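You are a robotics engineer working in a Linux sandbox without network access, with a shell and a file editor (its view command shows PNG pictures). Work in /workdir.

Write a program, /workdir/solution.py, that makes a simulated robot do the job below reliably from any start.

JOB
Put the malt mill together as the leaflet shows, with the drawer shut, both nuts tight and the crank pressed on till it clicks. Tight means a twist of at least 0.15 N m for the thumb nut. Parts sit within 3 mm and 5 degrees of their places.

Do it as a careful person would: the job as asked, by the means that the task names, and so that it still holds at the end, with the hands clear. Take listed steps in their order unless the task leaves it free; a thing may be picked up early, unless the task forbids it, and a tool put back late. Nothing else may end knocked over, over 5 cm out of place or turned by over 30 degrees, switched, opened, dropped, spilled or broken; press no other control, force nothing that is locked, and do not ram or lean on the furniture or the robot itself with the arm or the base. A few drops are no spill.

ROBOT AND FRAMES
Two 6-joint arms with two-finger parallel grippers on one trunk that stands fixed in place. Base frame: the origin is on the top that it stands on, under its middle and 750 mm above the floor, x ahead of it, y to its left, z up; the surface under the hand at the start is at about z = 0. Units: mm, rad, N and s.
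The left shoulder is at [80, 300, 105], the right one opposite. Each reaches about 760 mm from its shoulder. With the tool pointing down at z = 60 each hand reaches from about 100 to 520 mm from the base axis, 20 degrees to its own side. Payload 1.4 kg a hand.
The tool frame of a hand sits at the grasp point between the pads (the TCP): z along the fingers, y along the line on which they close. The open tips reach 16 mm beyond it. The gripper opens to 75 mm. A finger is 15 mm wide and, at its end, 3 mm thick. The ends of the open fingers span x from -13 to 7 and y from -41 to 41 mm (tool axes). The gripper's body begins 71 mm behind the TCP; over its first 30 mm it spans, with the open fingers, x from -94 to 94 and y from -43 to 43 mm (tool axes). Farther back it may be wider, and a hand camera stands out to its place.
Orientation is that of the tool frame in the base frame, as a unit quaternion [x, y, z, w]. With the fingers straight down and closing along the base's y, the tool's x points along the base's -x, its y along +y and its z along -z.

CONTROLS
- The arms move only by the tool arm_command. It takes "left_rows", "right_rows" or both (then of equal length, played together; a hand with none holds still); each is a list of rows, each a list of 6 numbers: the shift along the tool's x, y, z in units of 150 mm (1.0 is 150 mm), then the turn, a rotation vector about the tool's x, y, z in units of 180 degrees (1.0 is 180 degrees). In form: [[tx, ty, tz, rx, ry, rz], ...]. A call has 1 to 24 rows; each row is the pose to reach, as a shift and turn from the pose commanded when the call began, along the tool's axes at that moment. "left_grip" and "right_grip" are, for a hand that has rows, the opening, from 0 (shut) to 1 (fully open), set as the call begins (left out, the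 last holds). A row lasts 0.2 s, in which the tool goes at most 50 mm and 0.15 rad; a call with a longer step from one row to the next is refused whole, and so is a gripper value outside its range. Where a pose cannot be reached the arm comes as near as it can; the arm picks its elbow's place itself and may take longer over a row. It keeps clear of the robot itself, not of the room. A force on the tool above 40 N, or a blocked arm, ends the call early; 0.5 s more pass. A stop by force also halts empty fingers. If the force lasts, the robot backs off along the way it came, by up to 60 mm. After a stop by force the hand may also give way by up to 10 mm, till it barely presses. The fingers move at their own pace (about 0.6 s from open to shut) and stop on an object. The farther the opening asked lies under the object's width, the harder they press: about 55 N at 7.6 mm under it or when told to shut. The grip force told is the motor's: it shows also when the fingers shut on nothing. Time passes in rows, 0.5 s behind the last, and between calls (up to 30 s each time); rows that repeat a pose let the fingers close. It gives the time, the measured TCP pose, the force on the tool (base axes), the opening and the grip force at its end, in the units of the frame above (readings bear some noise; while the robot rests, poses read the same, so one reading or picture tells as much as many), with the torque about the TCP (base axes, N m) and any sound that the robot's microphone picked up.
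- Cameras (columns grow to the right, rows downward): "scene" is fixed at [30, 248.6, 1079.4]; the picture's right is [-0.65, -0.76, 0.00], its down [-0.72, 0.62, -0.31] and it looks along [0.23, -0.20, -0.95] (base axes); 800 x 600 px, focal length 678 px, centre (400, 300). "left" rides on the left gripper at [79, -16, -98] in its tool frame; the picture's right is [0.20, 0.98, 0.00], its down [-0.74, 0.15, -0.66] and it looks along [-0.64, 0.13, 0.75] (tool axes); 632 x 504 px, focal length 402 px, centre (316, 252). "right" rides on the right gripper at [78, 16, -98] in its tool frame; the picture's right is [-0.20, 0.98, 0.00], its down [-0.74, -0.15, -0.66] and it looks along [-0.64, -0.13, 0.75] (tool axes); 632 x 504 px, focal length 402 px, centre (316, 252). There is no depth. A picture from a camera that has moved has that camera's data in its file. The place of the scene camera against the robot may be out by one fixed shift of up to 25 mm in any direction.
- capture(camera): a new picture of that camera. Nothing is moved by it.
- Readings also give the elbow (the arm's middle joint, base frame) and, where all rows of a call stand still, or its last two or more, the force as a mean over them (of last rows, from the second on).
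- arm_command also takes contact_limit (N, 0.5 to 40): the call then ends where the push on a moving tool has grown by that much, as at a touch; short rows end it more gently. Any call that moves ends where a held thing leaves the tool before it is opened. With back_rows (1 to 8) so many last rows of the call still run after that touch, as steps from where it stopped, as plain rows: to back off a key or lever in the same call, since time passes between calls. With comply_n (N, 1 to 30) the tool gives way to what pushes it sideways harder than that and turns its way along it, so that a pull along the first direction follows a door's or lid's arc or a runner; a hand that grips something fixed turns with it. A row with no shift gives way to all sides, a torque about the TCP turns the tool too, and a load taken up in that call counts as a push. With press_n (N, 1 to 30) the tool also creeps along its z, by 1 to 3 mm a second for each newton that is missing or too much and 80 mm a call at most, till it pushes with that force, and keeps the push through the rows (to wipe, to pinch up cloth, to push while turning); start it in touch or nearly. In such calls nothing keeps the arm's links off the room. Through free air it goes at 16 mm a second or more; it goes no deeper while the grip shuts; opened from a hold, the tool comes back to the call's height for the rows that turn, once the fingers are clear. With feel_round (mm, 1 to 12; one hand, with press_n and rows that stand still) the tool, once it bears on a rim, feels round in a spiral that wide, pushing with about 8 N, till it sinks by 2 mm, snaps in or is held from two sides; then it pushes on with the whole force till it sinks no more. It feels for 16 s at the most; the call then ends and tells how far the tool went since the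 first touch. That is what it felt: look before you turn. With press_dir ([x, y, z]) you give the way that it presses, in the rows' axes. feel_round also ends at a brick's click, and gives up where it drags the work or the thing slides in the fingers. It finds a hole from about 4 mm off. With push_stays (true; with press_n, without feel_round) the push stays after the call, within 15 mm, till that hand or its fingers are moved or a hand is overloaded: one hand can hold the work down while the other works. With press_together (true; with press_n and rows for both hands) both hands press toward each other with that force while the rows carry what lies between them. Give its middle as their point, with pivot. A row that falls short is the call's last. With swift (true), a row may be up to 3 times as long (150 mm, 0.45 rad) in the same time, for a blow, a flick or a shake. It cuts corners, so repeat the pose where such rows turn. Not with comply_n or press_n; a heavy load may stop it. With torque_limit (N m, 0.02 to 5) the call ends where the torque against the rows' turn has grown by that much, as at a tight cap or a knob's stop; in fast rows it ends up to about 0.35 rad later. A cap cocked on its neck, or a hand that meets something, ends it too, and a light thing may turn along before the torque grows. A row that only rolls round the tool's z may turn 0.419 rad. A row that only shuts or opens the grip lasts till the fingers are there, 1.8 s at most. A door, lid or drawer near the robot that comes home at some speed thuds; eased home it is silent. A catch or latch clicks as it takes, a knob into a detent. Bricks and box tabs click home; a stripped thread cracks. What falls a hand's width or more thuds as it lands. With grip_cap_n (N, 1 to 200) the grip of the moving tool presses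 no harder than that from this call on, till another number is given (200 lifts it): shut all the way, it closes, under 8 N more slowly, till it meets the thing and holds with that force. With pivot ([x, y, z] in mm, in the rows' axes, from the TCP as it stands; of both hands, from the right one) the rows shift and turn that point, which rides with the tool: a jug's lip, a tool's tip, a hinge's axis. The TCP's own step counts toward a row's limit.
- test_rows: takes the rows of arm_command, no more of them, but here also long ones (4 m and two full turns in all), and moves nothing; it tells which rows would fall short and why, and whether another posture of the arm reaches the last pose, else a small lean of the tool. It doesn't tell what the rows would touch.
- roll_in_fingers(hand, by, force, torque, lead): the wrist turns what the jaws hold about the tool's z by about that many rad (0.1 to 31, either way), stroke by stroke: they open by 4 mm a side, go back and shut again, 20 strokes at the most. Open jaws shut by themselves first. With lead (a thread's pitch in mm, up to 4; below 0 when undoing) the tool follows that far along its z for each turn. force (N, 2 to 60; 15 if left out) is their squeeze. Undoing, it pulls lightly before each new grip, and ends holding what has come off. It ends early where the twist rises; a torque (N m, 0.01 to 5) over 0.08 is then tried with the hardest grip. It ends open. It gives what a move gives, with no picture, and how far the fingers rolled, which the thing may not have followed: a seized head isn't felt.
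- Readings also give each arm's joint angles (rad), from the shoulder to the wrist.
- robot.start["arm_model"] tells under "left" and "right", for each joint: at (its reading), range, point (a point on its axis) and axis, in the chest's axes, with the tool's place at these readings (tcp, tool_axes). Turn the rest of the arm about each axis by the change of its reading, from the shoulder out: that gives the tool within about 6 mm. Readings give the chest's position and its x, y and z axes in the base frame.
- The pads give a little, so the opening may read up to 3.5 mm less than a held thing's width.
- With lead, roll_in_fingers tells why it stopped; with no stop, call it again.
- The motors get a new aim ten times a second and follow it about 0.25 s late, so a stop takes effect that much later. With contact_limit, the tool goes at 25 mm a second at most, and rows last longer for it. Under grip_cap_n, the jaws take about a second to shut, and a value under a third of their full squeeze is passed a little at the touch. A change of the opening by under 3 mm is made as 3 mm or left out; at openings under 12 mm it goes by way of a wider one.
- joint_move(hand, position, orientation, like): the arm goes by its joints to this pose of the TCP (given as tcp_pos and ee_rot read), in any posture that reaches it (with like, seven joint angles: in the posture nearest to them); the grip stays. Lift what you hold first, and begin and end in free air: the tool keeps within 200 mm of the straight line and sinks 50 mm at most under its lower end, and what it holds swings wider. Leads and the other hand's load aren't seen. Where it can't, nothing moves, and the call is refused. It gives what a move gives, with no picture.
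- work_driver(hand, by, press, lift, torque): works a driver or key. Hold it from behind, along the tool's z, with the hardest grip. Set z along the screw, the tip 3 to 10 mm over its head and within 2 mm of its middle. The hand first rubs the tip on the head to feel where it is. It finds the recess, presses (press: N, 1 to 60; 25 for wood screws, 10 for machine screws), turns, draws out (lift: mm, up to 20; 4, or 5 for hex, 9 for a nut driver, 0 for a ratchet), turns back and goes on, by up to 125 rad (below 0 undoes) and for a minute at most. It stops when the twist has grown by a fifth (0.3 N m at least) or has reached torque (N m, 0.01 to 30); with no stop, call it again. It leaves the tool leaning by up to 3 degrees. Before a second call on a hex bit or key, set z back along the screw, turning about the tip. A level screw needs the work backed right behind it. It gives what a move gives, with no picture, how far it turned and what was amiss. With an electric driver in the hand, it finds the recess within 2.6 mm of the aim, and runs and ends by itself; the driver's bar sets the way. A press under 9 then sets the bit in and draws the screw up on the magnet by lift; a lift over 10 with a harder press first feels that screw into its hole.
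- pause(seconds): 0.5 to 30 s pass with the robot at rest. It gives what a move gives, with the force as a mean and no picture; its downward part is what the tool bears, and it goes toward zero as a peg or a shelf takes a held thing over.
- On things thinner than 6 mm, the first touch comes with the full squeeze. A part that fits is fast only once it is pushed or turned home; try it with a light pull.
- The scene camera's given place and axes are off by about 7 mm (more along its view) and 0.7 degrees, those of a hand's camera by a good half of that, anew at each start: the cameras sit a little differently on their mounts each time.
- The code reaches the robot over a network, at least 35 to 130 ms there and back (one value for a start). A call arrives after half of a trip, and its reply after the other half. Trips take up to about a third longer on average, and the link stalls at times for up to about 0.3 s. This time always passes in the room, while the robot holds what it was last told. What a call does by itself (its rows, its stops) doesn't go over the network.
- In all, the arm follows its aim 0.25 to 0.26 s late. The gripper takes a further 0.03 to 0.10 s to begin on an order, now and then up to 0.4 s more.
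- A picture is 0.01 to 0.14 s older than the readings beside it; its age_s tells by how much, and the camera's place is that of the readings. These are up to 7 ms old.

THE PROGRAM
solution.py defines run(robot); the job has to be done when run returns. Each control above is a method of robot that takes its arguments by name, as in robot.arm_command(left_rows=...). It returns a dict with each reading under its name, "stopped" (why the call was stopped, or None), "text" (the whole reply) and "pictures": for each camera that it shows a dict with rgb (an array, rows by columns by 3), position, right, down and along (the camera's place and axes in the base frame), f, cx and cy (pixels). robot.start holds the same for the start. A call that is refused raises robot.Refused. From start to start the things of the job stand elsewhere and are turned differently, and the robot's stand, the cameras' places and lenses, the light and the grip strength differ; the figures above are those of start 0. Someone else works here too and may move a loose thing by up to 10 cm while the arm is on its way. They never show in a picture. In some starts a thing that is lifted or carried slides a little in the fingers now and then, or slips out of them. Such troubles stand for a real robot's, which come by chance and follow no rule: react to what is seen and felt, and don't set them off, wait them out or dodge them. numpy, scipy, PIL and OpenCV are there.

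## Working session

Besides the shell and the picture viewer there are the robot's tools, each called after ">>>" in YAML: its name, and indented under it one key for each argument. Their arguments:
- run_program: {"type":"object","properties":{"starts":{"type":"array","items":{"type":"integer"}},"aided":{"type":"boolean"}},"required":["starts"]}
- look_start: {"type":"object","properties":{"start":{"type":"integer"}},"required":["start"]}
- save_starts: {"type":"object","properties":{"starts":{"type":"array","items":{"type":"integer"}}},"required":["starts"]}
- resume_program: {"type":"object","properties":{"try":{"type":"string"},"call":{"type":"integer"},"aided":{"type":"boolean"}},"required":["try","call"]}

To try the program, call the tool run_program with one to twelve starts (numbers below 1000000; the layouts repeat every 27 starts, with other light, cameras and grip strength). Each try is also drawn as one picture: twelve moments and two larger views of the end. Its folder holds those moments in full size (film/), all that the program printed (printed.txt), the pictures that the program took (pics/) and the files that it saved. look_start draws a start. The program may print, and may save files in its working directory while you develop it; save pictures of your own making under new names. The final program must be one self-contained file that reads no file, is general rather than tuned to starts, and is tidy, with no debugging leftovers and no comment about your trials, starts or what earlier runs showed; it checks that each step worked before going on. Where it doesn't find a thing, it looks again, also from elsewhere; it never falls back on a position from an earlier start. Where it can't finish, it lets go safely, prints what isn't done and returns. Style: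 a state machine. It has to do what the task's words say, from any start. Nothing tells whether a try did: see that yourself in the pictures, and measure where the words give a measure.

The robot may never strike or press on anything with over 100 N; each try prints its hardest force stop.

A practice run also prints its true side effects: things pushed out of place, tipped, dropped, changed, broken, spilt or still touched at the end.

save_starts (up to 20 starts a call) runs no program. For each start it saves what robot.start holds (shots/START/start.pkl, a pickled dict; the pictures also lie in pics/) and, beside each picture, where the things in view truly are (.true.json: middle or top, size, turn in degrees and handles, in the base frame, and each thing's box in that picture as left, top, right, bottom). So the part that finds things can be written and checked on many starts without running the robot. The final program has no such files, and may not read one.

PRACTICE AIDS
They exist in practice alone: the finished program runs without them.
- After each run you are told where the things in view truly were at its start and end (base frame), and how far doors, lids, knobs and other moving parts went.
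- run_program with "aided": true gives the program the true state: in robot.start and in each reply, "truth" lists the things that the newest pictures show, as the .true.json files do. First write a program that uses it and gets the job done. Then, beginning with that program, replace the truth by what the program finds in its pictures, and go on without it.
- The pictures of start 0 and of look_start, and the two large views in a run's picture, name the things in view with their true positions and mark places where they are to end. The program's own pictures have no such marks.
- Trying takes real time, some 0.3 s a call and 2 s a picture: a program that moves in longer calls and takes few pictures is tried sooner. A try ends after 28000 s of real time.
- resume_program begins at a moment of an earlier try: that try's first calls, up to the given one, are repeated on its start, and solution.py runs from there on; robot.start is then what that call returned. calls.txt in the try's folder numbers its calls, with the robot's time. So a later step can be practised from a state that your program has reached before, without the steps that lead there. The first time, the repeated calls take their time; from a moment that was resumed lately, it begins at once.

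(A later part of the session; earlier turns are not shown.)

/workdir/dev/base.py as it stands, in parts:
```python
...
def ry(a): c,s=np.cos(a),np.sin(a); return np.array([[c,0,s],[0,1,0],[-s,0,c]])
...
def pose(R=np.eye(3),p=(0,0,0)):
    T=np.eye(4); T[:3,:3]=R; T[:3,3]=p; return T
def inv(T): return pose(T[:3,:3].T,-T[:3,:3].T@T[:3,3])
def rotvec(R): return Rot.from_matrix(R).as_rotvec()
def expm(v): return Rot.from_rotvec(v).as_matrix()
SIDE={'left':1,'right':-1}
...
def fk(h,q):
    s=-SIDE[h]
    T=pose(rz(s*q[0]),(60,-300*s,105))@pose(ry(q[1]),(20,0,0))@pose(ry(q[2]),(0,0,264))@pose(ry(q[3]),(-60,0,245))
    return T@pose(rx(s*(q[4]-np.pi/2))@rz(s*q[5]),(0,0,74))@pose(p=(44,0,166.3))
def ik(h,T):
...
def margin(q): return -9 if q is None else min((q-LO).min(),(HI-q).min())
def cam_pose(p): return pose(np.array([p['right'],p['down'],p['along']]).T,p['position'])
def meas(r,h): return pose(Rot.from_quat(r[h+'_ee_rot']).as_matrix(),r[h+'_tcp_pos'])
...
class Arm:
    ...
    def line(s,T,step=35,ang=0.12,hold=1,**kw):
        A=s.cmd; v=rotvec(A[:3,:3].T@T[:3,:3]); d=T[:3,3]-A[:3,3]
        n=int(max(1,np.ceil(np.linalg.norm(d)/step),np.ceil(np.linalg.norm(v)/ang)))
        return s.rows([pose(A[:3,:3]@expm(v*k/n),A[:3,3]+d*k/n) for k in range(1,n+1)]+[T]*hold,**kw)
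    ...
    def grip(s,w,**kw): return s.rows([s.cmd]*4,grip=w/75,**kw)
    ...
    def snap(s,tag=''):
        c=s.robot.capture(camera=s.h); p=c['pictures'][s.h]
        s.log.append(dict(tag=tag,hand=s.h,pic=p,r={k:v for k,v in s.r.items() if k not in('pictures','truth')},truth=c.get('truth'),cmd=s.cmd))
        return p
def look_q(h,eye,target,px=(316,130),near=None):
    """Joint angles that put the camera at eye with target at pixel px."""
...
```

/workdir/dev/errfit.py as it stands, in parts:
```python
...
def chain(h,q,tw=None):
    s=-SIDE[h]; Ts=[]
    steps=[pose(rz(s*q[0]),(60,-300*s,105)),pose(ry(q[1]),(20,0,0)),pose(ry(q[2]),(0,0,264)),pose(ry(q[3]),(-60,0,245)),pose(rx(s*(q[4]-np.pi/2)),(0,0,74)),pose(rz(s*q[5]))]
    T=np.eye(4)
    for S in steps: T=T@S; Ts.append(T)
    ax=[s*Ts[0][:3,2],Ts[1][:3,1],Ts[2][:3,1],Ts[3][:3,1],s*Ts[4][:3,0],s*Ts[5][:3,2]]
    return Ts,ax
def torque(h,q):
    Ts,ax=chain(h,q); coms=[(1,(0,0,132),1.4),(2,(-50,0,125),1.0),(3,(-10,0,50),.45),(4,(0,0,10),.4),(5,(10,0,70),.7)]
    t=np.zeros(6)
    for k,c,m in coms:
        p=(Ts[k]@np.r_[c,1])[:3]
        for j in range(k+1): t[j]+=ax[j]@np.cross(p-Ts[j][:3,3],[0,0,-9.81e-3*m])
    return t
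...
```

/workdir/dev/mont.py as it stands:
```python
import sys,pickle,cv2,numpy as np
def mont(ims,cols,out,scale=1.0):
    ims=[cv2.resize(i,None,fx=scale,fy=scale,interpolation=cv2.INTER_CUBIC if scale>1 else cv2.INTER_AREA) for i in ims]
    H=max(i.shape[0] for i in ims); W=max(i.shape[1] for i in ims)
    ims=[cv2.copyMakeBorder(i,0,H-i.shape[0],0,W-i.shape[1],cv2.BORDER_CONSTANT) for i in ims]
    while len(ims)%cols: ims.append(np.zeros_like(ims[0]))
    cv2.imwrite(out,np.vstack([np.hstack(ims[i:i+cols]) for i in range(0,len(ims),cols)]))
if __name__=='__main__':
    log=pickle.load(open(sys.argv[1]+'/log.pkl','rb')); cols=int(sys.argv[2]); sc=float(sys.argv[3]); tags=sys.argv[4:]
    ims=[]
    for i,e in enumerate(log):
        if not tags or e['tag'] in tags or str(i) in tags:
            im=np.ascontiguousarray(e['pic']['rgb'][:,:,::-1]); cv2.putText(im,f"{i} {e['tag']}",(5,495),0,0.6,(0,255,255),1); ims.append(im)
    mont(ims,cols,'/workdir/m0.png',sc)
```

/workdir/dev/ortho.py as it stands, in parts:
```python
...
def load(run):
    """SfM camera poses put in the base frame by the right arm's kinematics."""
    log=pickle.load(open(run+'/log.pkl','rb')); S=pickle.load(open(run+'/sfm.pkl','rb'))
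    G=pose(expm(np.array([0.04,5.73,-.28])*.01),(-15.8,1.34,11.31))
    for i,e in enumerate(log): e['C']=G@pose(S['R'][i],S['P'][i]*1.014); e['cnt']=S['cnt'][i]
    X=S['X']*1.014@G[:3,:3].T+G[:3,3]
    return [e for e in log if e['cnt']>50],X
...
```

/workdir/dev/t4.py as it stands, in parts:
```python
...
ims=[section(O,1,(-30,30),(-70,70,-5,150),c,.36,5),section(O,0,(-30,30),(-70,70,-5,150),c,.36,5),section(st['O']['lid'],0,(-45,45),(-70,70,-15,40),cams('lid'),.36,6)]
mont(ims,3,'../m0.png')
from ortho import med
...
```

>>> run_program:
  starts: [4]
  aided: true

```text
start 4: the program ran to its end; ended at 231 s after 209 calls; force stops 2, the hardest at 47 N; side effects: none; picture: runs/008_start4/film.png
truly, at the start (base frame, mm): malt mill frame middle [286.0, -31.0, 77.0], turned -97.0 degrees; short roller middle [251.0, -263.0, 30.0], turned -92.0 degrees; drive roller middle [272.0, -328.0, 30.0], turned -92.0 degrees; bearing cap middle [370.0, -248.0, 24.0], turned -107.0 degrees; bearing cap middle [444.0, -167.0, 24.0], turned -94.0 degrees; mill hopper middle [434.0, 213.0, 80.0], turned -81.0 degrees; hopper lid middle [417.0, 433.0, 31.0], turned -166.0 degrees; grist drawer middle [266.0, 233.0, 36.0], turned -81.0 degrees; thumb nut middle [454.0, -214.0, 16.0], turned 73.0 degrees; thumb nut middle [332.0, -180.0, 16.0], turned -139.0 degrees; mill crank middle [424.0, -346.0, 19.0], turned -2.0 degrees; hopper board middle [343.0, 275.0, 9.0], turned -81.0 degrees; roller board middle [336.0, -273.0, 20.0], turned -92.0 degrees; malt mill leaflet middle [651.0, 11.0, 133.0], turned -88.0 degrees
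truly, at the end (base frame, mm): malt mill frame middle [286.0, -31.0, 77.0], turned -97.0 degrees; short roller middle [251.0, -263.0, 30.0], turned -92.0 degrees; drive roller middle [272.0, -328.0, 30.0], turned -92.0 degrees; bearing cap middle [370.0, -248.0, 24.0], turned -107.0 degrees; bearing cap middle [444.0, -167.0, 24.0], turned -94.0 degrees; mill hopper middle [501.0, 43.0, 51.0], turned 170.0 degrees; hopper lid middle [417.0, 433.0, 31.0], turned -166.0 degrees; grist drawer middle [266.0, 233.0, 36.0], turned -81.0 degrees; thumb nut middle [454.0, -214.0, 16.0], turned 73.0 degrees; thumb nut middle [332.0, -180.0, 16.0], turned -139.0 degrees; mill crank middle [424.0, -346.0, 19.0], turned -2.0 degrees; malt mill leaflet middle [652.0, 11.0, 133.0], turned -88.0 degrees; roller board middle [336.0, -273.0, 20.0], turned -92.0 degrees
its end (1 is at the shoulder); short by 8.0 mm and 0.087 rad)', 'stops so far': '2, the hardest at 47 N'}
  ! None {'stops so far': '2, the hardest at 47 N'}
  ! None {'left hand out of reach, approached as far as the arm can': 'row 4 (row 4: the arm would meet the other arm; short by 17.0 mm and 0.105 rad)', 'stops so far': '2, the hardest at 47 N'}
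skip
  ! None {'right hand out of reach, approached as far as the arm can': 'row 1 (row 1: the arm would meet the other arm; short by 2.0 mm and 0.07 rad)', 'stops so far': '2, the hardest at 47 N'}
  ! None {'left hand out of reach, approached as far as the arm can': 'row 1 (row 1: the arm would meet the other arm; short by 28.0 mm and 0.122 rad)', 'stops so far': '2, the hardest at 47 N'}
  ! None {'left hand out of reach, approached as far as the arm can': 'row 1 (row 1: the arm would meet the other arm; short by 35.0 mm and 0.122 rad)', 'stops so far': '2, the hardest at 47 N'}
skip
  ! None {'right hand out of reach, approached as far as the arm can': 'row 1 (row 1: the arm would meet the other arm; short by 17.0 mm and 0.14 rad)', 'stops so far': '2, the hardest at 47 N'}
  ! None {'stops so far': '2, the hardest at 47 N'}
  ! None {'left hand out of reach, approached as far as the arm can': 'row 1 (row 1: the arm would meet the other arm; short by 29.0 mm and 0.122 rad)', 'stops so far': '2, the hardest at 47 N'}
  ! None {'left hand out of reach, approached as far as the arm can': 'row 1 (row 1: the arm would meet the other arm; short by 23.0 mm and 0.122 rad)', 'stops so far': '2, the hardest at 47 N'}
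  ! None {'right hand out of reach, approached as far as the arm can': 'row 1 (row 1: joint 4 at its end (1 is at the shoulder); short by 18.0 mm and 0.122 rad)', 'stops so far': '2, the hardest at 47 N'}
  ! None {'stops so far': '2, the hardest at 47 N'}
  ! None {'stops so far': '2, the hardest at 47 N'}
  ! None {'right hand out of reach, approached as far as the arm can': 'row 2 (row 2: joint 4 at its end (1 is at the shoulder); short by 2.0 mm and 0.07 rad)', 'stops so far': '2, the hardest at 47 N'}
  ! None {'stops so far': '2, the hardest at 47 N'}
  ! None {'stops so far': '2, the hardest at 47 N'}
  ! None {'right hand out of reach, approached as far as the arm can': 'row 2 (row 2: the arm would meet the other arm; short by 1.0 mm and 0.052 rad)', 'stops so far': '2, the hardest at 47 N'}
  ! None {'stops so far': '2, the hardest at 47 N'}
  ! None {'stops so far': '2, the hardest at 47 N'}
```

```bash
cd /workdir; head -c 2600 runs/008_start4/printed.txt; cat > dev/t1.py <<'EOF'
from base import *
lag=pickle.load(open('../runs/008_start4/lag.pkl','rb'))
prev=None
for i,(t,c,m,r) in enumerate(lag):
    if t in('a1',) or i>85: prev=(c,m); continue
    print(t,'dcmd',np.degrees(c-prev[0]) if prev else '','lag',np.degrees(m-c),'F',np.array(r['right_contact_force'])); prev=(c,m)
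EOF
cd dev; python3 t1.py | cut -c1-150
```

```text
t: 5.6
left_tcp_pos: [328.7, 300.6, 279.0]
left_ee_rot: [-0.001, 0.941, 0.0, 0.339]
left_contact_force: [0.0, -0.8, -0.9]
left_ft_torque: [-0.02, 0.03, 0.03]
left_gripper_width: 74.9
left_grasp_force: 0.0
left_joint angles: [-0.003, -0.318, 0.0, 1.557, 1.211, 1.567, 0.0]
left_elbow: [-3.0, 300.0, 356.0]
right_tcp_pos: [330.7, -299.8, 200.7]
right_ee_rot: [0.0, 0.992, 0.001, 0.127]
right_contact_force: [-1.9, -0.1, -2.3]
right_ft_torque: [0.02, -0.07, 0.05]
right_gripper_width: 74.9
right_grasp_force: 0.0
right_joint angles: [0.0, -0.03, 0.0, 1.538, 1.379, 1.569, 0.0]
right_elbow: [71.8, -300.0, 369.0]
chest position: [-0.0, 0.1, 105.0]
chest axes: [[1.0, 0.0, 0.0], [0.0, 1.0, 0.0], [0.0, 0.0, 1.0]]
75 74.9 0.0 121.4
60 60.1 0.0 123.0
45 44.9 0.1 124.6
30 30.0 0.1 126.2
20 19.9 0.0 127.6
10 10.1 0.1 129.0
0 0.0 43.8 130.4
  ! None {'left hand out of reach, approached as far as the arm can': 'row 2 (row 2: the arm would meet the other arm; short by 6.0 mm and 0.017 rad)'}
  ! None {'left hand out of reach, approached as far as the arm can': 'row 1 (row 1: the arm would meet the other arm; short by 35.0 mm and 0.122 rad)'}
skip
  ! None {'right hand out of reach, approached as far as the arm can': 'row 1 (row 1: the arm would meet the other arm; short by 3.0 mm and 0.122 rad)'}
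  ! None {'left hand out of reach, approached as far as the arm can': 'row 1 (row 1: the arm would meet the other arm; short by 27.0 mm and 0.105 rad)'}
  ! None {'left hand out of reach, approached as far as the arm can': 'row 1 (row 1: the arm would meet the other arm; short by 37.0 mm and 0.122 rad)'}
skip
  ! None {'right hand out of reach, approached as far as the arm can': 'row 17 (row 17: joint 4 at its end (1 is at the shoulder); short by 10.0 mm and 0.14 rad)'}
  ! None {'left hand out of reach, approached as far as the arm can': 'row 8 (row 8: joint 4 at its end (1 is at the shoulder); short by 11.0 mm and 0.14 rad)'}
  ! None {'right hand out of reach, approached as far as the arm can': 'row 8 (row 8: joint 6 at its end (1 is at the shoulder); short by 10.0 mm and 0.07 rad)'}
  ! None {'left hand out of reach, approached as far as the arm can': 'row 2 (row 2: the arm would meet the other arm; short by 23.0 mm and 0.087 rad)'}
  ! stopped in row 4 (left hand): the force on the tool passed its limit at 47 N (the readings are from after the stop); the commanded pose is now the measured one {'stops so far': '1, the hardest at 47 N', 'stopped in row 4 (left hand)': 'the force on the tool passed its limit at 47 N (the readings are from after the stop); the commanded pose is now jm dcmd  lag [-0.03 -0.05 -0.1  -0.12 -0.12 -0.01] F [-1.9 -0.1 -2.3]
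a0 dcmd [ 0.    0.15 -0.15 -0.    0.    0.  ] lag [ 0.14 -0.19  0.09 -0.16  0.02  0.02] F [-1.5 -0.9 -1.7]
a0 dcmd [ 0.    0.15 -0.15 -0.    0.    0.  ] lag [ 0.18 -0.12  0.09 -0.02  0.03  0.06] F [ 0.1  0.6 -0.1]
a0 dcmd [ 0.    0.15 -0.15 -0.    0.    0.  ] lag [ 0.16  0.03 -0.05 -0.02  0.02  0.04] F [-1.   0.  -1.3]
a0 dcmd [ 0.    0.15 -0.15 -0.    0.    0.  ] lag [ 0.16  0.09 -0.09 -0.04  0.02  0.04] F [-2.1 -1.  -1.5]
a0 dcmd [ 0.    0.15 -0.15 -0.    0.    0.  ] lag [ 0.16 -0.04  0.04 -0.04  0.02  0.04] F [-1.5 -0.1 -0.9]
a0 dcmd [ 0.    0.15 -0.15 -0.    0.    0.  ] lag [ 0.04 -0.06  0.16 -0.14  0.01  0.04] F [-1.2  0.4 -1.2]
a0 dcmd [ 0.   -0.15  0.15  0.    0.    0.  ] lag [ 0.16  0.04  0.08 -0.16  0.02  0.04] F [1.6 0.5 1. ]
a0 dcmd [ 0.   -0.15  0.15  0.    0.    0.  ] lag [ 0.08  0.16 -0.09  0.    0.02  0.08] F [1.1 0.5 0.6]
a0 dcmd [ 0.   -0.15  0.15  0.    0.    0.  ] lag [ 0.13  0.13 -0.11  0.05  0.03  0.12] F [-0.8 -0.8 -1.4]
a0 dcmd [ 0.   -0.15  0.15  0.    0.    0.  ] lag [ 0.06  0.19 -0.14  0.03  0.02  0.06] F [ 1.2 -0.7  1.2]
a0 dcmd [ 0.   -0.15  0.15  0.    0.    0.  ] lag [ 0.18  0.32 -0.29  0.05  0.03  0.06] F [ 0.5 -0.8  0.1]
a0 dcmd [ 0.   -0.15  0.15  0.    0.    0.  ] lag [ 0.14  0.11 -0.04  0.    0.02  0.02] F [2.6 0.6 0.3]
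a0 dcmd [ 0.   -0.15  0.15  0.01  0.    0.  ] lag [ 0.06  0.24 -0.24  0.07  0.02  0.06] F [ 0.7  0.6 -0.3]
a0 dcmd [ 0.   -0.15  0.14  0.01  0.    0.  ] lag [ 0.22  0.11 -0.08  0.05  0.04  0.1 ] F [2.3 0.4 1.2]
a0 dcmd [ 0.   -0.15  0.14  0.01  0.    0.  ] lag [ 0.04  0.06 -0.04  0.05  0.01  0.04] F [2.6 0.2 0.7]
a0 dcmd [ 0.   -0.15  0.14  0.01  0.    0.  ] lag [ 0.02  0.09 -0.02  0.    0.01  0.02] F [1.3 0.2 0. ]
a0 dcmd [ 0.    0.15 -0.14 -0.01  0.    0.  ] lag [ 0.02 -0.08  0.14  0.01  0.01  0.02] F [0.7 1.1 1.3]
a0 dcmd [ 0.    0.15 -0.14 -0.01  0.    0.  ] lag [ 0.06 -0.07 -0.08  0.01  0.02  0.06] F [-2.  -0.6 -1.2]
a0 dcmd [ 0.    0.15 -0.14 -0.01  0.    0.  ] lag [ 0.06 -0.2   0.01  0.03  0.02  0.06] F [-1.4  0.5 -0.7]
a0 dcmd [ 0.    0.15 -0.15 -0.01  0.    0.  ] lag [-0.01 -0.07  0.11  0.03  0.01  0.1 ] F [-2.2  0.  -1.6]
a2 dcmd [ 0.    0.05 -0.21  0.17  0.    0.  ] lag [-0.1  -0.02 -0.05 -0.09  0.09 -0.11] F [-1.1 -0.3 -1. ]
a2 dcmd [ 0.    0.05 -0.21  0.17  0.    0.  ] lag [-0.05 -0.01 -0.08 -0.07  0.1  -0.07] F [-1.1  0.1 -1.8]
a2 dcmd [ 0.    0.05 -0.21  0.17  0.    0.  ] lag [-0.05 -0.06  0.14 -0.23  0.1  -0.07] F [-1.4  0.6 -0.4]
a2 dcmd [ 0.    0.05 -0.21  0.17  0.    0.  ] lag [-0.1   0.03  0.06 -0.36  0.09 -0.11] F [-1.1  0.3 -1.6]
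a2 dcmd [ 0.    0.05 -0.21  0.17  0.    0.  ] lag [-0.08  0.17 -0.28 -0.05  0.09 -0.09] F [-1.8 -0.5 -1.2]
a2 dcmd [ 0.    0.05 -0.22  0.17  0.    0.  ] lag [-0.01  0.04 -0.18 -0.12  0.11 -0.03] F [-1.2  0.3 -2. ]
a2 dcmd [ 0.   -0.05  0.22 -0.17  0.    0.  ] lag [-0.05  0.11 -0.32  0.17  0.1  -0.07] F [ 0.5 -0.6  0. ]
a2 dcmd [ 0.   -0.05  0.21 -0.17  0.    0.  ] lag [-0.08  0.17 -0.43  0.34  0.1  -0.09] F [-0.4 -0.4  1.1]
a2 dcmd [ 0.   -0.05  0.21 -0.17  0.    0.  ] lag [-0.08  0.16 -0.41  0.43  0.1  -0.09] F [0.5 0.3 1.6]
a2 dcmd [ 0.   -0.05  0.21 -0.17  0.    0.  ] lag [-0.    0.19 -0.46  0.46  0.1  -0.13] F [ 0.9 -1.1  1.1]
a2 dcmd [ 0.   -0.05  0.21 -0.17  0.    0.  ] lag [-0.01  0.23 -0.42  0.5   0.11 -0.03] F [ 0.6 -0.5  0.9]
a2 dcmd [ 0.   -0.05  0.21 -0.17  0.    0.  ] lag [ 0.06  0.27 -0.36  0.4   0.11 -0.07] F [ 0.7 -0.9  0.6]
a2 dcmd [ 0.   -0.05  0.21 -0.16  0.    0.  ] lag [ 0.08  0.11 -0.09  0.41  0.12 -0.05] F [ 1.7 -1.   1.2]
a2 dcmd [ 0.   -0.05  0.21 -0.16  0.    0.  ] lag [ 0.08  0.15 -0.27  0.55  0.12 -0.05] F [1.2 0.  1.2]
a2 dcmd [ 0.   -0.05  0.21 -0.16  0.    0.  ] lag [-0.03  0.12 -0.08  0.38  0.11 -0.05] F [ 2.2 -0.2  1.3]
a2 dcmd [ 0.   -0.05  0.21 -0.16  0.    0.  ] lag [ 0.12  0.08 -0.2   0.43  0.13 -0.01] F [ 1.3 -1.   0.9]
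a2 dcmd [ 0.    0.05 -0.21  0.16  0.    0.  ] lag [ 0.12  0.04  0.01  0.26  0.13 -0.01] F [1.7 0.  1.1]
a2 dcmd [ 0.    0.05 -0.21  0.16  0.    0.  ] lag [ 0.06  0.03  0.14  0.15  0.11 -0.07] F [ 0.4 -0.4 -0.6]
a2 dcmd [ 0.    0.05 -0.21  0.16  0.    0.  ] lag [ 0.02 -0.07  0.18 -0.04  0.1  -0.11] F [ 0.  -0.1 -0.9]
a2 dcmd [ 0.    0.05 -0.21  0.16  0.    0.  ] lag [ 0.02 -0.12  0.39 -0.2   0.1  -0.11] F [ 0.4 -0.2 -1.1]
r dcmd [ 3.98  4.18 -2.9  -2.72  1.61  2.64] lag [-0.13 -0.37  0.26  0.41 -0.23 -0.6 ] F [-2.6 -0.7 -0.4]
p dcmd [0. 0. 0. 0. 0. 0.] lag [-0.12 -0.32  0.18  0.43 -0.23 -0.58] F [-1.4 -1.  -0.8]
r dcmd [-2.68 -0.8  -1.64  6.06 -2.28 -0.58] lag [-0.19 -0.02 -0.17  0.02  0.21  0.03] F [2.  0.4 0.1]
p dcmd [0. 0. 0. 0. 0. 0.] lag [-0.21 -0.02 -0.17  0.02  0.21  0.01] F [ 0.7 -0.3  0.1]
r dcmd [-0.91 -5.22  5.03 -4.29 -0.13 -0.37] lag [-0.04  0.03 -0.33  0.58  0.06  0.03] F [0.4 0.4 1. ]
p dcmd [0. 0. 0. 0. 0. 0.] lag [-0.04  0.03 -0.33  0.58  0.06  0.03] F [0.7 0.  0.5]
r dcmd [ 0.2  -1.01  3.47 -2.72  1.39  1.27] lag [ 0.07  0.08 -0.21  0.44 -0.2  -0.16] F [2.5 0.3 2.2]
p dcmd [0. 0. 0. 0. 0. 0.] lag [ 0.1   0.06 -0.17  0.42 -0.19 -0.14] F [ 1.7 -0.4  1.3]
r dcmd [ -6.59   9.35 -15.17  10.84  -4.85  -3.  ] lag [ 0.04 -0.07 -0.14 -0.04  0.31  0.27] F [-2.   0.1 -2.4]
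p dcmd [0. 0. 0. 0. 0. 0.] lag [ 0.05 -0.14 -0.08 -0.13  0.29  0.17] F [-0.9 -0.5 -1.4]
r dcmd [ 7.44 -7.73 13.44 -7.68  7.    4.54] lag [-0.09  0.01 -0.33  0.56 -0.46 -0.3 ] F [ 1.3 -0.2  1.5]
p dcmd [0. 0. 0. 0. 0. 0.] lag [-0.08 -0.01 -0.28  0.54 -0.46 -0.3 ] F [1.  0.9 1.6]
r dcmd [-0.7   4.42 -1.67 -0.75 -3.01 -7.02] lag [ 0.27 -0.61  0.6   0.01  0.18  0.66] F [-2.5  0.4 -2. ]
r dcmd [-2.45 -8.21  7.96 -5.23 -2.48 -0.66] lag [ 0.35 -0.01 -0.11  0.5   0.26  0.34] F [ 2.  -0.6  1.2]
r dcmd [ -1.45  11.23 -12.87   8.04  -3.31   2.9 ] lag [ 0.23 -0.11  0.15 -0.22  0.29 -0.34] F [-1.3 -0.7 -1.3]
r dcmd [ 1.53 -4.09  0.51  3.04  5.81  5.51] lag [-0.36  0.12 -0.18 -0.33 -0.3  -0.69] F [ 1.8 -0.9  0.7]
r dcmd [ 4.24 -2.17  1.4  -2.58  2.77 -3.21] lag [-0.11  0.31 -0.45  0.65 -0.19  0.31] F [1.2 0.3 0.8]
r dcmd [-2.57 -6.77  9.71 -9.58 -6.67  1.73] lag [-0.21  0.18 -0.13  0.28  0.06 -0.46] F [1.7 0.1 1. ]
r dcmd [-2.95 10.96 -8.2   5.85  1.37 -6.82] lag [-0.06 -0.54  0.73 -0.66 -0.33  0.24] F [-2.9  0.3 -2.1]
r dcmd [ 5.44 -1.38 -2.53  3.66  4.37  4.77] lag [ 0.08 -0.23  0.82 -0.79 -0.08 -0.18] F [1.4 0.1 1.8]
r dcmd [-1.05 -3.39  2.28 -0.52 -3.4  -2.84] lag [ 0.06  0.01  0.51 -0.3   0.06  0.38] F [1.8 0.7 1.7]
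r dcmd [ 0.47  0.79  0.88 -3.04  6.45  3.4 ] lag [-0.11 -0.31  0.16  0.26 -0.54 -0.41] F [-0.6 -0.4 -0.1]
r dcmd [-5.72  0.   -0.79  0.66 -6.98 -7.79] lag [-0.03 -0.11  0.25 -0.4   0.33  0.3 ] F [-1.   0.5 -2.2]
r dcmd [ 4.88 -3.18  4.19  3.51  3.67  8.51] lag [-0.06  0.18 -0.67  0.26 -0.14 -0.31] F [ 1.8 -0.7  1.5]
r dcmd [ 2.58  3.09 -7.98 -0.27  5.18  3.22] lag [ 0.    0.13 -0.46  0.47 -0.24 -0.4 ] F [ 0.1  1.3 -0.5]
```

```bash
cd /workdir; python3 - <<'EOF'
import pickle
log=pickle.load(open('runs/008_start4/log.pkl','rb'))
print(len(log),[e['tag'] for e in log])
EOF
python3 dev/mont.py runs/008_start4 4 0.55 7 8 9 10 11 12 13 14 15 16 17 18 19 20 21 22
```

```text
39 ['own', 'own', 'own', 'own', 'own', 'own', 'own', 'other', 'other', 'other', 'other', 'other', 'other', 'other', 'other', 'other', 'other', 'other', 'other', 'other', 'other', 'other', 'other', 'other', 'other', 'other', 'other', 'other', 'other', 'other', 'other', 'other', 'other', 'other', 'other', 'other', 'other', 'other', 'other']
```

View /workdir/m0.png

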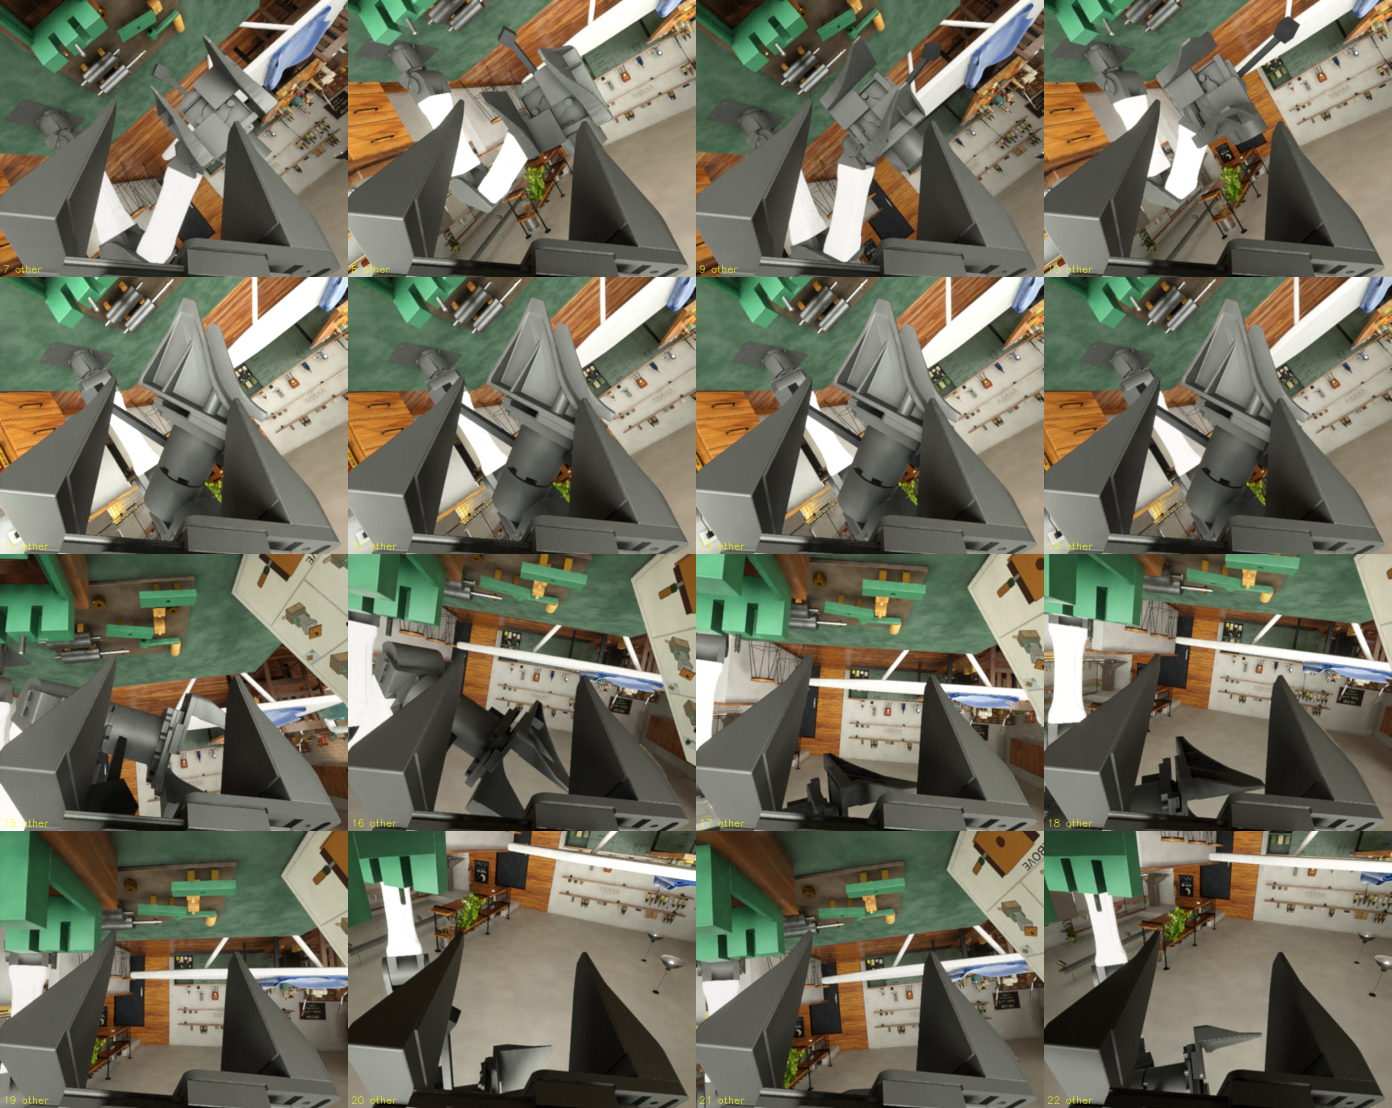

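```bash
cd /workdir; cat > solution.py <<'EOF'
import sys; sys.path.insert(0,'/workdir/dev')
from base import *
def run(robot):
    rng=np.random.default_rng(2)
    R=Arm(robot,'right'); L=Arm(robot,'left')
    upT=lambda h:pose(ry(np.pi-0.7),(330,300*SIDE[h],280))
    R.line(upT('right'),hold=3); L.line(upT('left'),hold=3)
    def jm(A,T):
        try:
            A.r=robot.joint_move(hand=A.h,position=[float(v) for v in T[:3,3]],orientation=[float(v) for v in Rot.from_matrix(T[:3,:3]).as_quat()]); A.cmd=T; return True
        except robot.Refused as e: print('ref',str(e)[:100]); return False
    P=np.array([370,-130,330.])
    for eye in ((370,150,470),):
      q=look_q('left',eye,P,px=(316,110)); jm(L,fk('left',q)); d=P-eye; d/=np.linalg.norm(d)
      for w in (75,20):
        R.grip(w)
        want=[(0,1,0),(0,-1,0),(1,0,0),(-1,0,0),(1,1,0),(-1,1,0),(1,-1,0),(0,0,-1),(0,1,-1),(1,0,-1),(-1,0,-1),(0,-1,-1)] if w==75 else [(0,1,0),(1,0,0),(-1,0,0),(0,0,-1)]
        for v in want:
            v=np.array(v,float); v/=np.linalg.norm(v); R0=Rot.align_vectors([d],[v])[0].as_matrix(); best=(0.03,None)
            for a in np.arange(0,6.28,.05):
                M=expm(d*a)@R0; T=pose(M,P-M@[-25,0,-55]); m=margin(ik('right',T))
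                if m>best[0]: best=(m,T)
            if best[1] is None: print('no',v); continue
            if jm(R,best[1]): L.r=robot.pause(seconds=.5); L.snap('other')
    pickle.dump(R.log+L.log,open('log.pkl','wb'))
EOF
```

```text
(no output)
```

>>> run_program:
  starts: [4]

```text
start 4: the program ran to its end; ended at 25 s after 29 calls; force stops 0; side effects: none; picture: runs/009_start4/film.png
truly, at the start (base frame, mm): malt mill frame middle [286.0, -31.0, 77.0], turned -97.0 degrees; short roller middle [251.0, -263.0, 30.0], turned -92.0 degrees; drive roller middle [272.0, -328.0, 30.0], turned -92.0 degrees; bearing cap middle [370.0, -248.0, 24.0], turned -107.0 degrees; bearing cap middle [444.0, -167.0, 24.0], turned -94.0 degrees; mill hopper middle [434.0, 213.0, 80.0], turned -81.0 degrees; hopper lid middle [417.0, 433.0, 31.0], turned -166.0 degrees; grist drawer middle [266.0, 233.0, 36.0], turned -81.0 degrees; thumb nut middle [454.0, -214.0, 16.0], turned 73.0 degrees; thumb nut middle [332.0, -180.0, 16.0], turned -139.0 degrees; mill crank middle [424.0, -346.0, 19.0], turned -2.0 degrees; hopper board middle [343.0, 275.0, 9.0], turned -81.0 degrees; roller board middle [336.0, -273.0, 20.0], turned -92.0 degrees; malt mill leaflet middle [651.0, 11.0, 133.0], turned -88.0 degrees
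truly, at the end (base frame, mm): malt mill frame middle [286.0, -31.0, 77.0], turned -97.0 degrees; short roller middle [251.0, -263.0, 30.0], turned -92.0 degrees; drive roller middle [272.0, -328.0, 30.0], turned -92.0 degrees; bearing cap middle [370.0, -248.0, 24.0], turned -107.0 degrees; bearing cap middle [444.0, -167.0, 24.0], turned -94.0 degrees; mill hopper middle [434.0, 213.0, 80.0], turned -81.0 degrees; hopper lid middle [417.0, 433.0, 31.0], turned -166.0 degrees; grist drawer middle [266.0, 233.0, 36.0], turned -81.0 degrees; thumb nut middle [332.0, -180.0, 16.0], turned -139.0 degrees; mill crank middle [424.0, -346.0, 19.0], turned -2.0 degrees; roller board middle [336.0, -273.0, 20.0], turned -92.0 degrees; malt mill leaflet middle [651.0, 11.0, 133.0], turned -88.0 degrees
no [0. 1. 0.]
ref it found no way there; nothing moved
no [-0.71  0.71  0.  ]
no [ 0.  0. -1.]
no [ 0.    0.71 -0.71]
ref it found no way there; nothing moved
no [0. 1. 0.]
ref it found no way there; nothing moved
no [ 0.  0. -1.]
```

```bash
cd /workdir; cat > dev/g4.py <<'EOF'
# start-4 calibration from comb fit
from errfit import *
def feats(h,q,p):
    Ts,ax=chain(h,q); tau=torque(h,q)
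    tw=lambda a,o:np.r_[np.cross(a,p-o),a*200]*np.pi/180; sh=lambda a:np.r_[a,0,0,0]
    Jq=[tw(ax[j],Ts[j][:3,3]) for j in range(6)]
    return Jq+[tw(a,Ts[0][:3,3]) for a in np.eye(3)[:2]]+[sh(a) for a in np.eye(3)]+[Jq[j]*tau[j] for j in range(1,5)]
def tool(h,q,x):
    q=q+np.radians(x[:6]+np.r_[0,x[11:15],0]*torque(h,q)); o=pose(p=(60,300*SIDE[h],105))
    return o@pose(expm(np.radians([x[6],x[7],0])),x[8:11])@inv(o)@fk(h,q)
if __name__=='__main__':
  log=pickle.load(open('../comb/log.pkl','rb')); st=pickle.load(open('../comb/fit.pkl','rb')); out={}
  for h in SIDE:
    I=[i for i,e in enumerate(log) if e['hand']==h and e['tag'] in('v','frame')]
    M=np.mean([inv(meas(log[i]['r'],h))@cam_pose(log[i]['pic']) for i in I],0); u,_,v=np.linalg.svd(M[:3,:3]); M[:3,:3]=u@v
    Q=[ik(h,meas(log[i]['r'],h)) for i in I]
    def res(x):
        r=[]
        for i,q in zip(I,Q):
            D=inv(tool(h,q,x)@M@pose(expm(np.radians(x[18:21])),x[15:18]))@st['C'][i]; r.append(np.r_[D[:3,3],200*rotvec(D[:3,:3])])
        return np.r_[np.ravel(r),x[:15]*.05,x[15:18]/2.5,x[18:21]/.4]
    f=least_squares(res,np.zeros(21),loss='soft_l1'); print(h,f.x,np.median(abs(f.fun))); x=f.x
    out[h]=(x[:15],M@pose(expm(np.radians(x[18:21])),x[15:18]))
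  pickle.dump(out,open('../comb/cal4.pkl','wb'))
EOF
cd dev; python3 g4.py; cat > t1.py <<'EOF'
from g4 import *
from mont import mont
cal=pickle.load(open('../comb/cal4.pkl','rb')); log=pickle.load(open('../runs/009_start4/log.pkl','rb')); ims=[]
TT=lambda e,h:tool(h,ik(h,meas(e['r'],h)),cal[h][0])
for e in log:
    T=inv(TT(e,'left')@cal['left'][1])@TT(e,'right'); eye=inv(T)[:3,3]; c=np.array([-25,0,-55.]); v=(c-eye)/np.linalg.norm(c-eye)
    k=np.argmax(abs(v)); 
    if sorted(abs(v))[1]>.4: continue
    # warp on the plane through the tool (x=0 or y=finger)
    s=2.2; g=np.mgrid[0:int(230*s),0:int(260*s)].astype(np.float32)/s; P=np.zeros(g.shape[1:]+(3,),np.float32)
    P[...,2]=g[0]-200; P[...,1-k]=g[1]-140; P[...,k]=0 if k==0 else np.sign(eye[1])*e['r']['right_gripper_width']/2
    C=P@T[:3,:3].T+T[:3,3]; uv=(C[...,:2]/C[...,2:]*401.5+[315.5,251.5]).astype(np.float32)
    im=cv2.remap(e['pic']['rgb'][:,:,::-1],uv[...,0],uv[...,1],cv2.INTER_CUBIC); im=(255*(im/255)**.6).astype(np.uint8)
    for a in range(-140,120,20): im[::4,int((a+140)*s)]=(0,0,255) if a else (0,255,255)
    for a in range(-200,30,20): im[int((a+200)*s),::4]=(0,0,255) if a else (0,255,255)
    cv2.putText(im,str(eye.round()),(5,15),0,.5,(255,0,0),2); ims.append(im)
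mont(ims,3,'../m0.png')
EOF
python3 t1.py
```

```text
left [-0.3   0.2  -0.89  3.65 -2.11  3.21  0.01 -0.56 15.9   4.92 -7.77  0.06  0.17  0.11  1.05 -1.27 -0.95 -3.56 -0.12 -0.05  0.05] 0.32003147936224713
right [-0.41  0.47 -1.49  0.13 -0.59  0.18 -0.15 -0.93 -1.18 -0.16 -2.12  0.09  0.27  0.33  1.08  0.79  2.57 -1.76 -0.06 -0.13 -0.17] 0.28950126751922844
```

View /workdir/m0.png

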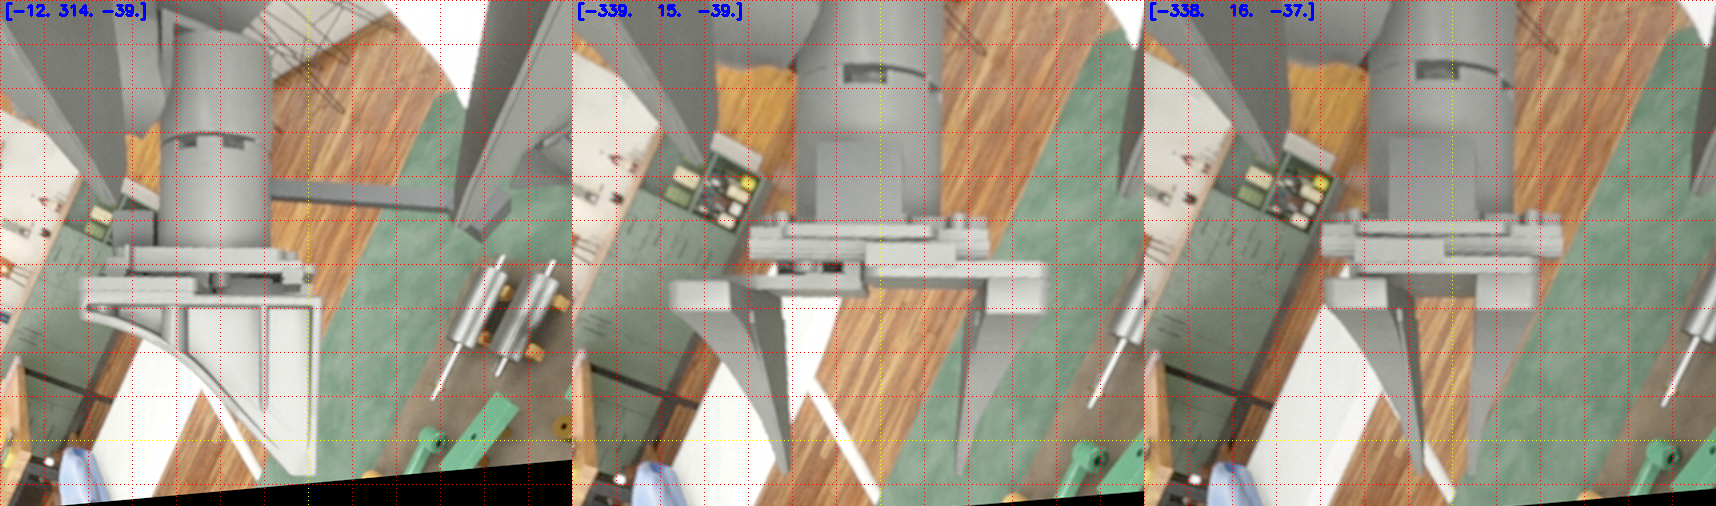

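```bash
cd /workdir/dev; cat > t2.py <<'EOF'
from g4 import *
from mont import mont
log=pickle.load(open('../runs/008_start4/log.pkl','rb')); ims=[]
for i in (0,3,6):
    im=log[i]['pic']['rgb'][:,:,::-1]; ims.append((255*(im/255)**.6).astype(np.uint8))
l2=pickle.load(open('../comb/log.pkl','rb'))
for i,(x,y) in ((5,(150,180)),(5,(380,140)),(12,(150,180))):
    im=l2[i]['pic']['rgb'][y:y+126,x:x+158,::-1]; ims.append(cv2.resize((255*(im/255)**.7).astype(np.uint8),None,fx=4,fy=4,interpolation=cv2.INTER_CUBIC))
mont(ims,3,'../m0.png',.8)
EOF
python3 t2.py
```

```text
(no output)
```

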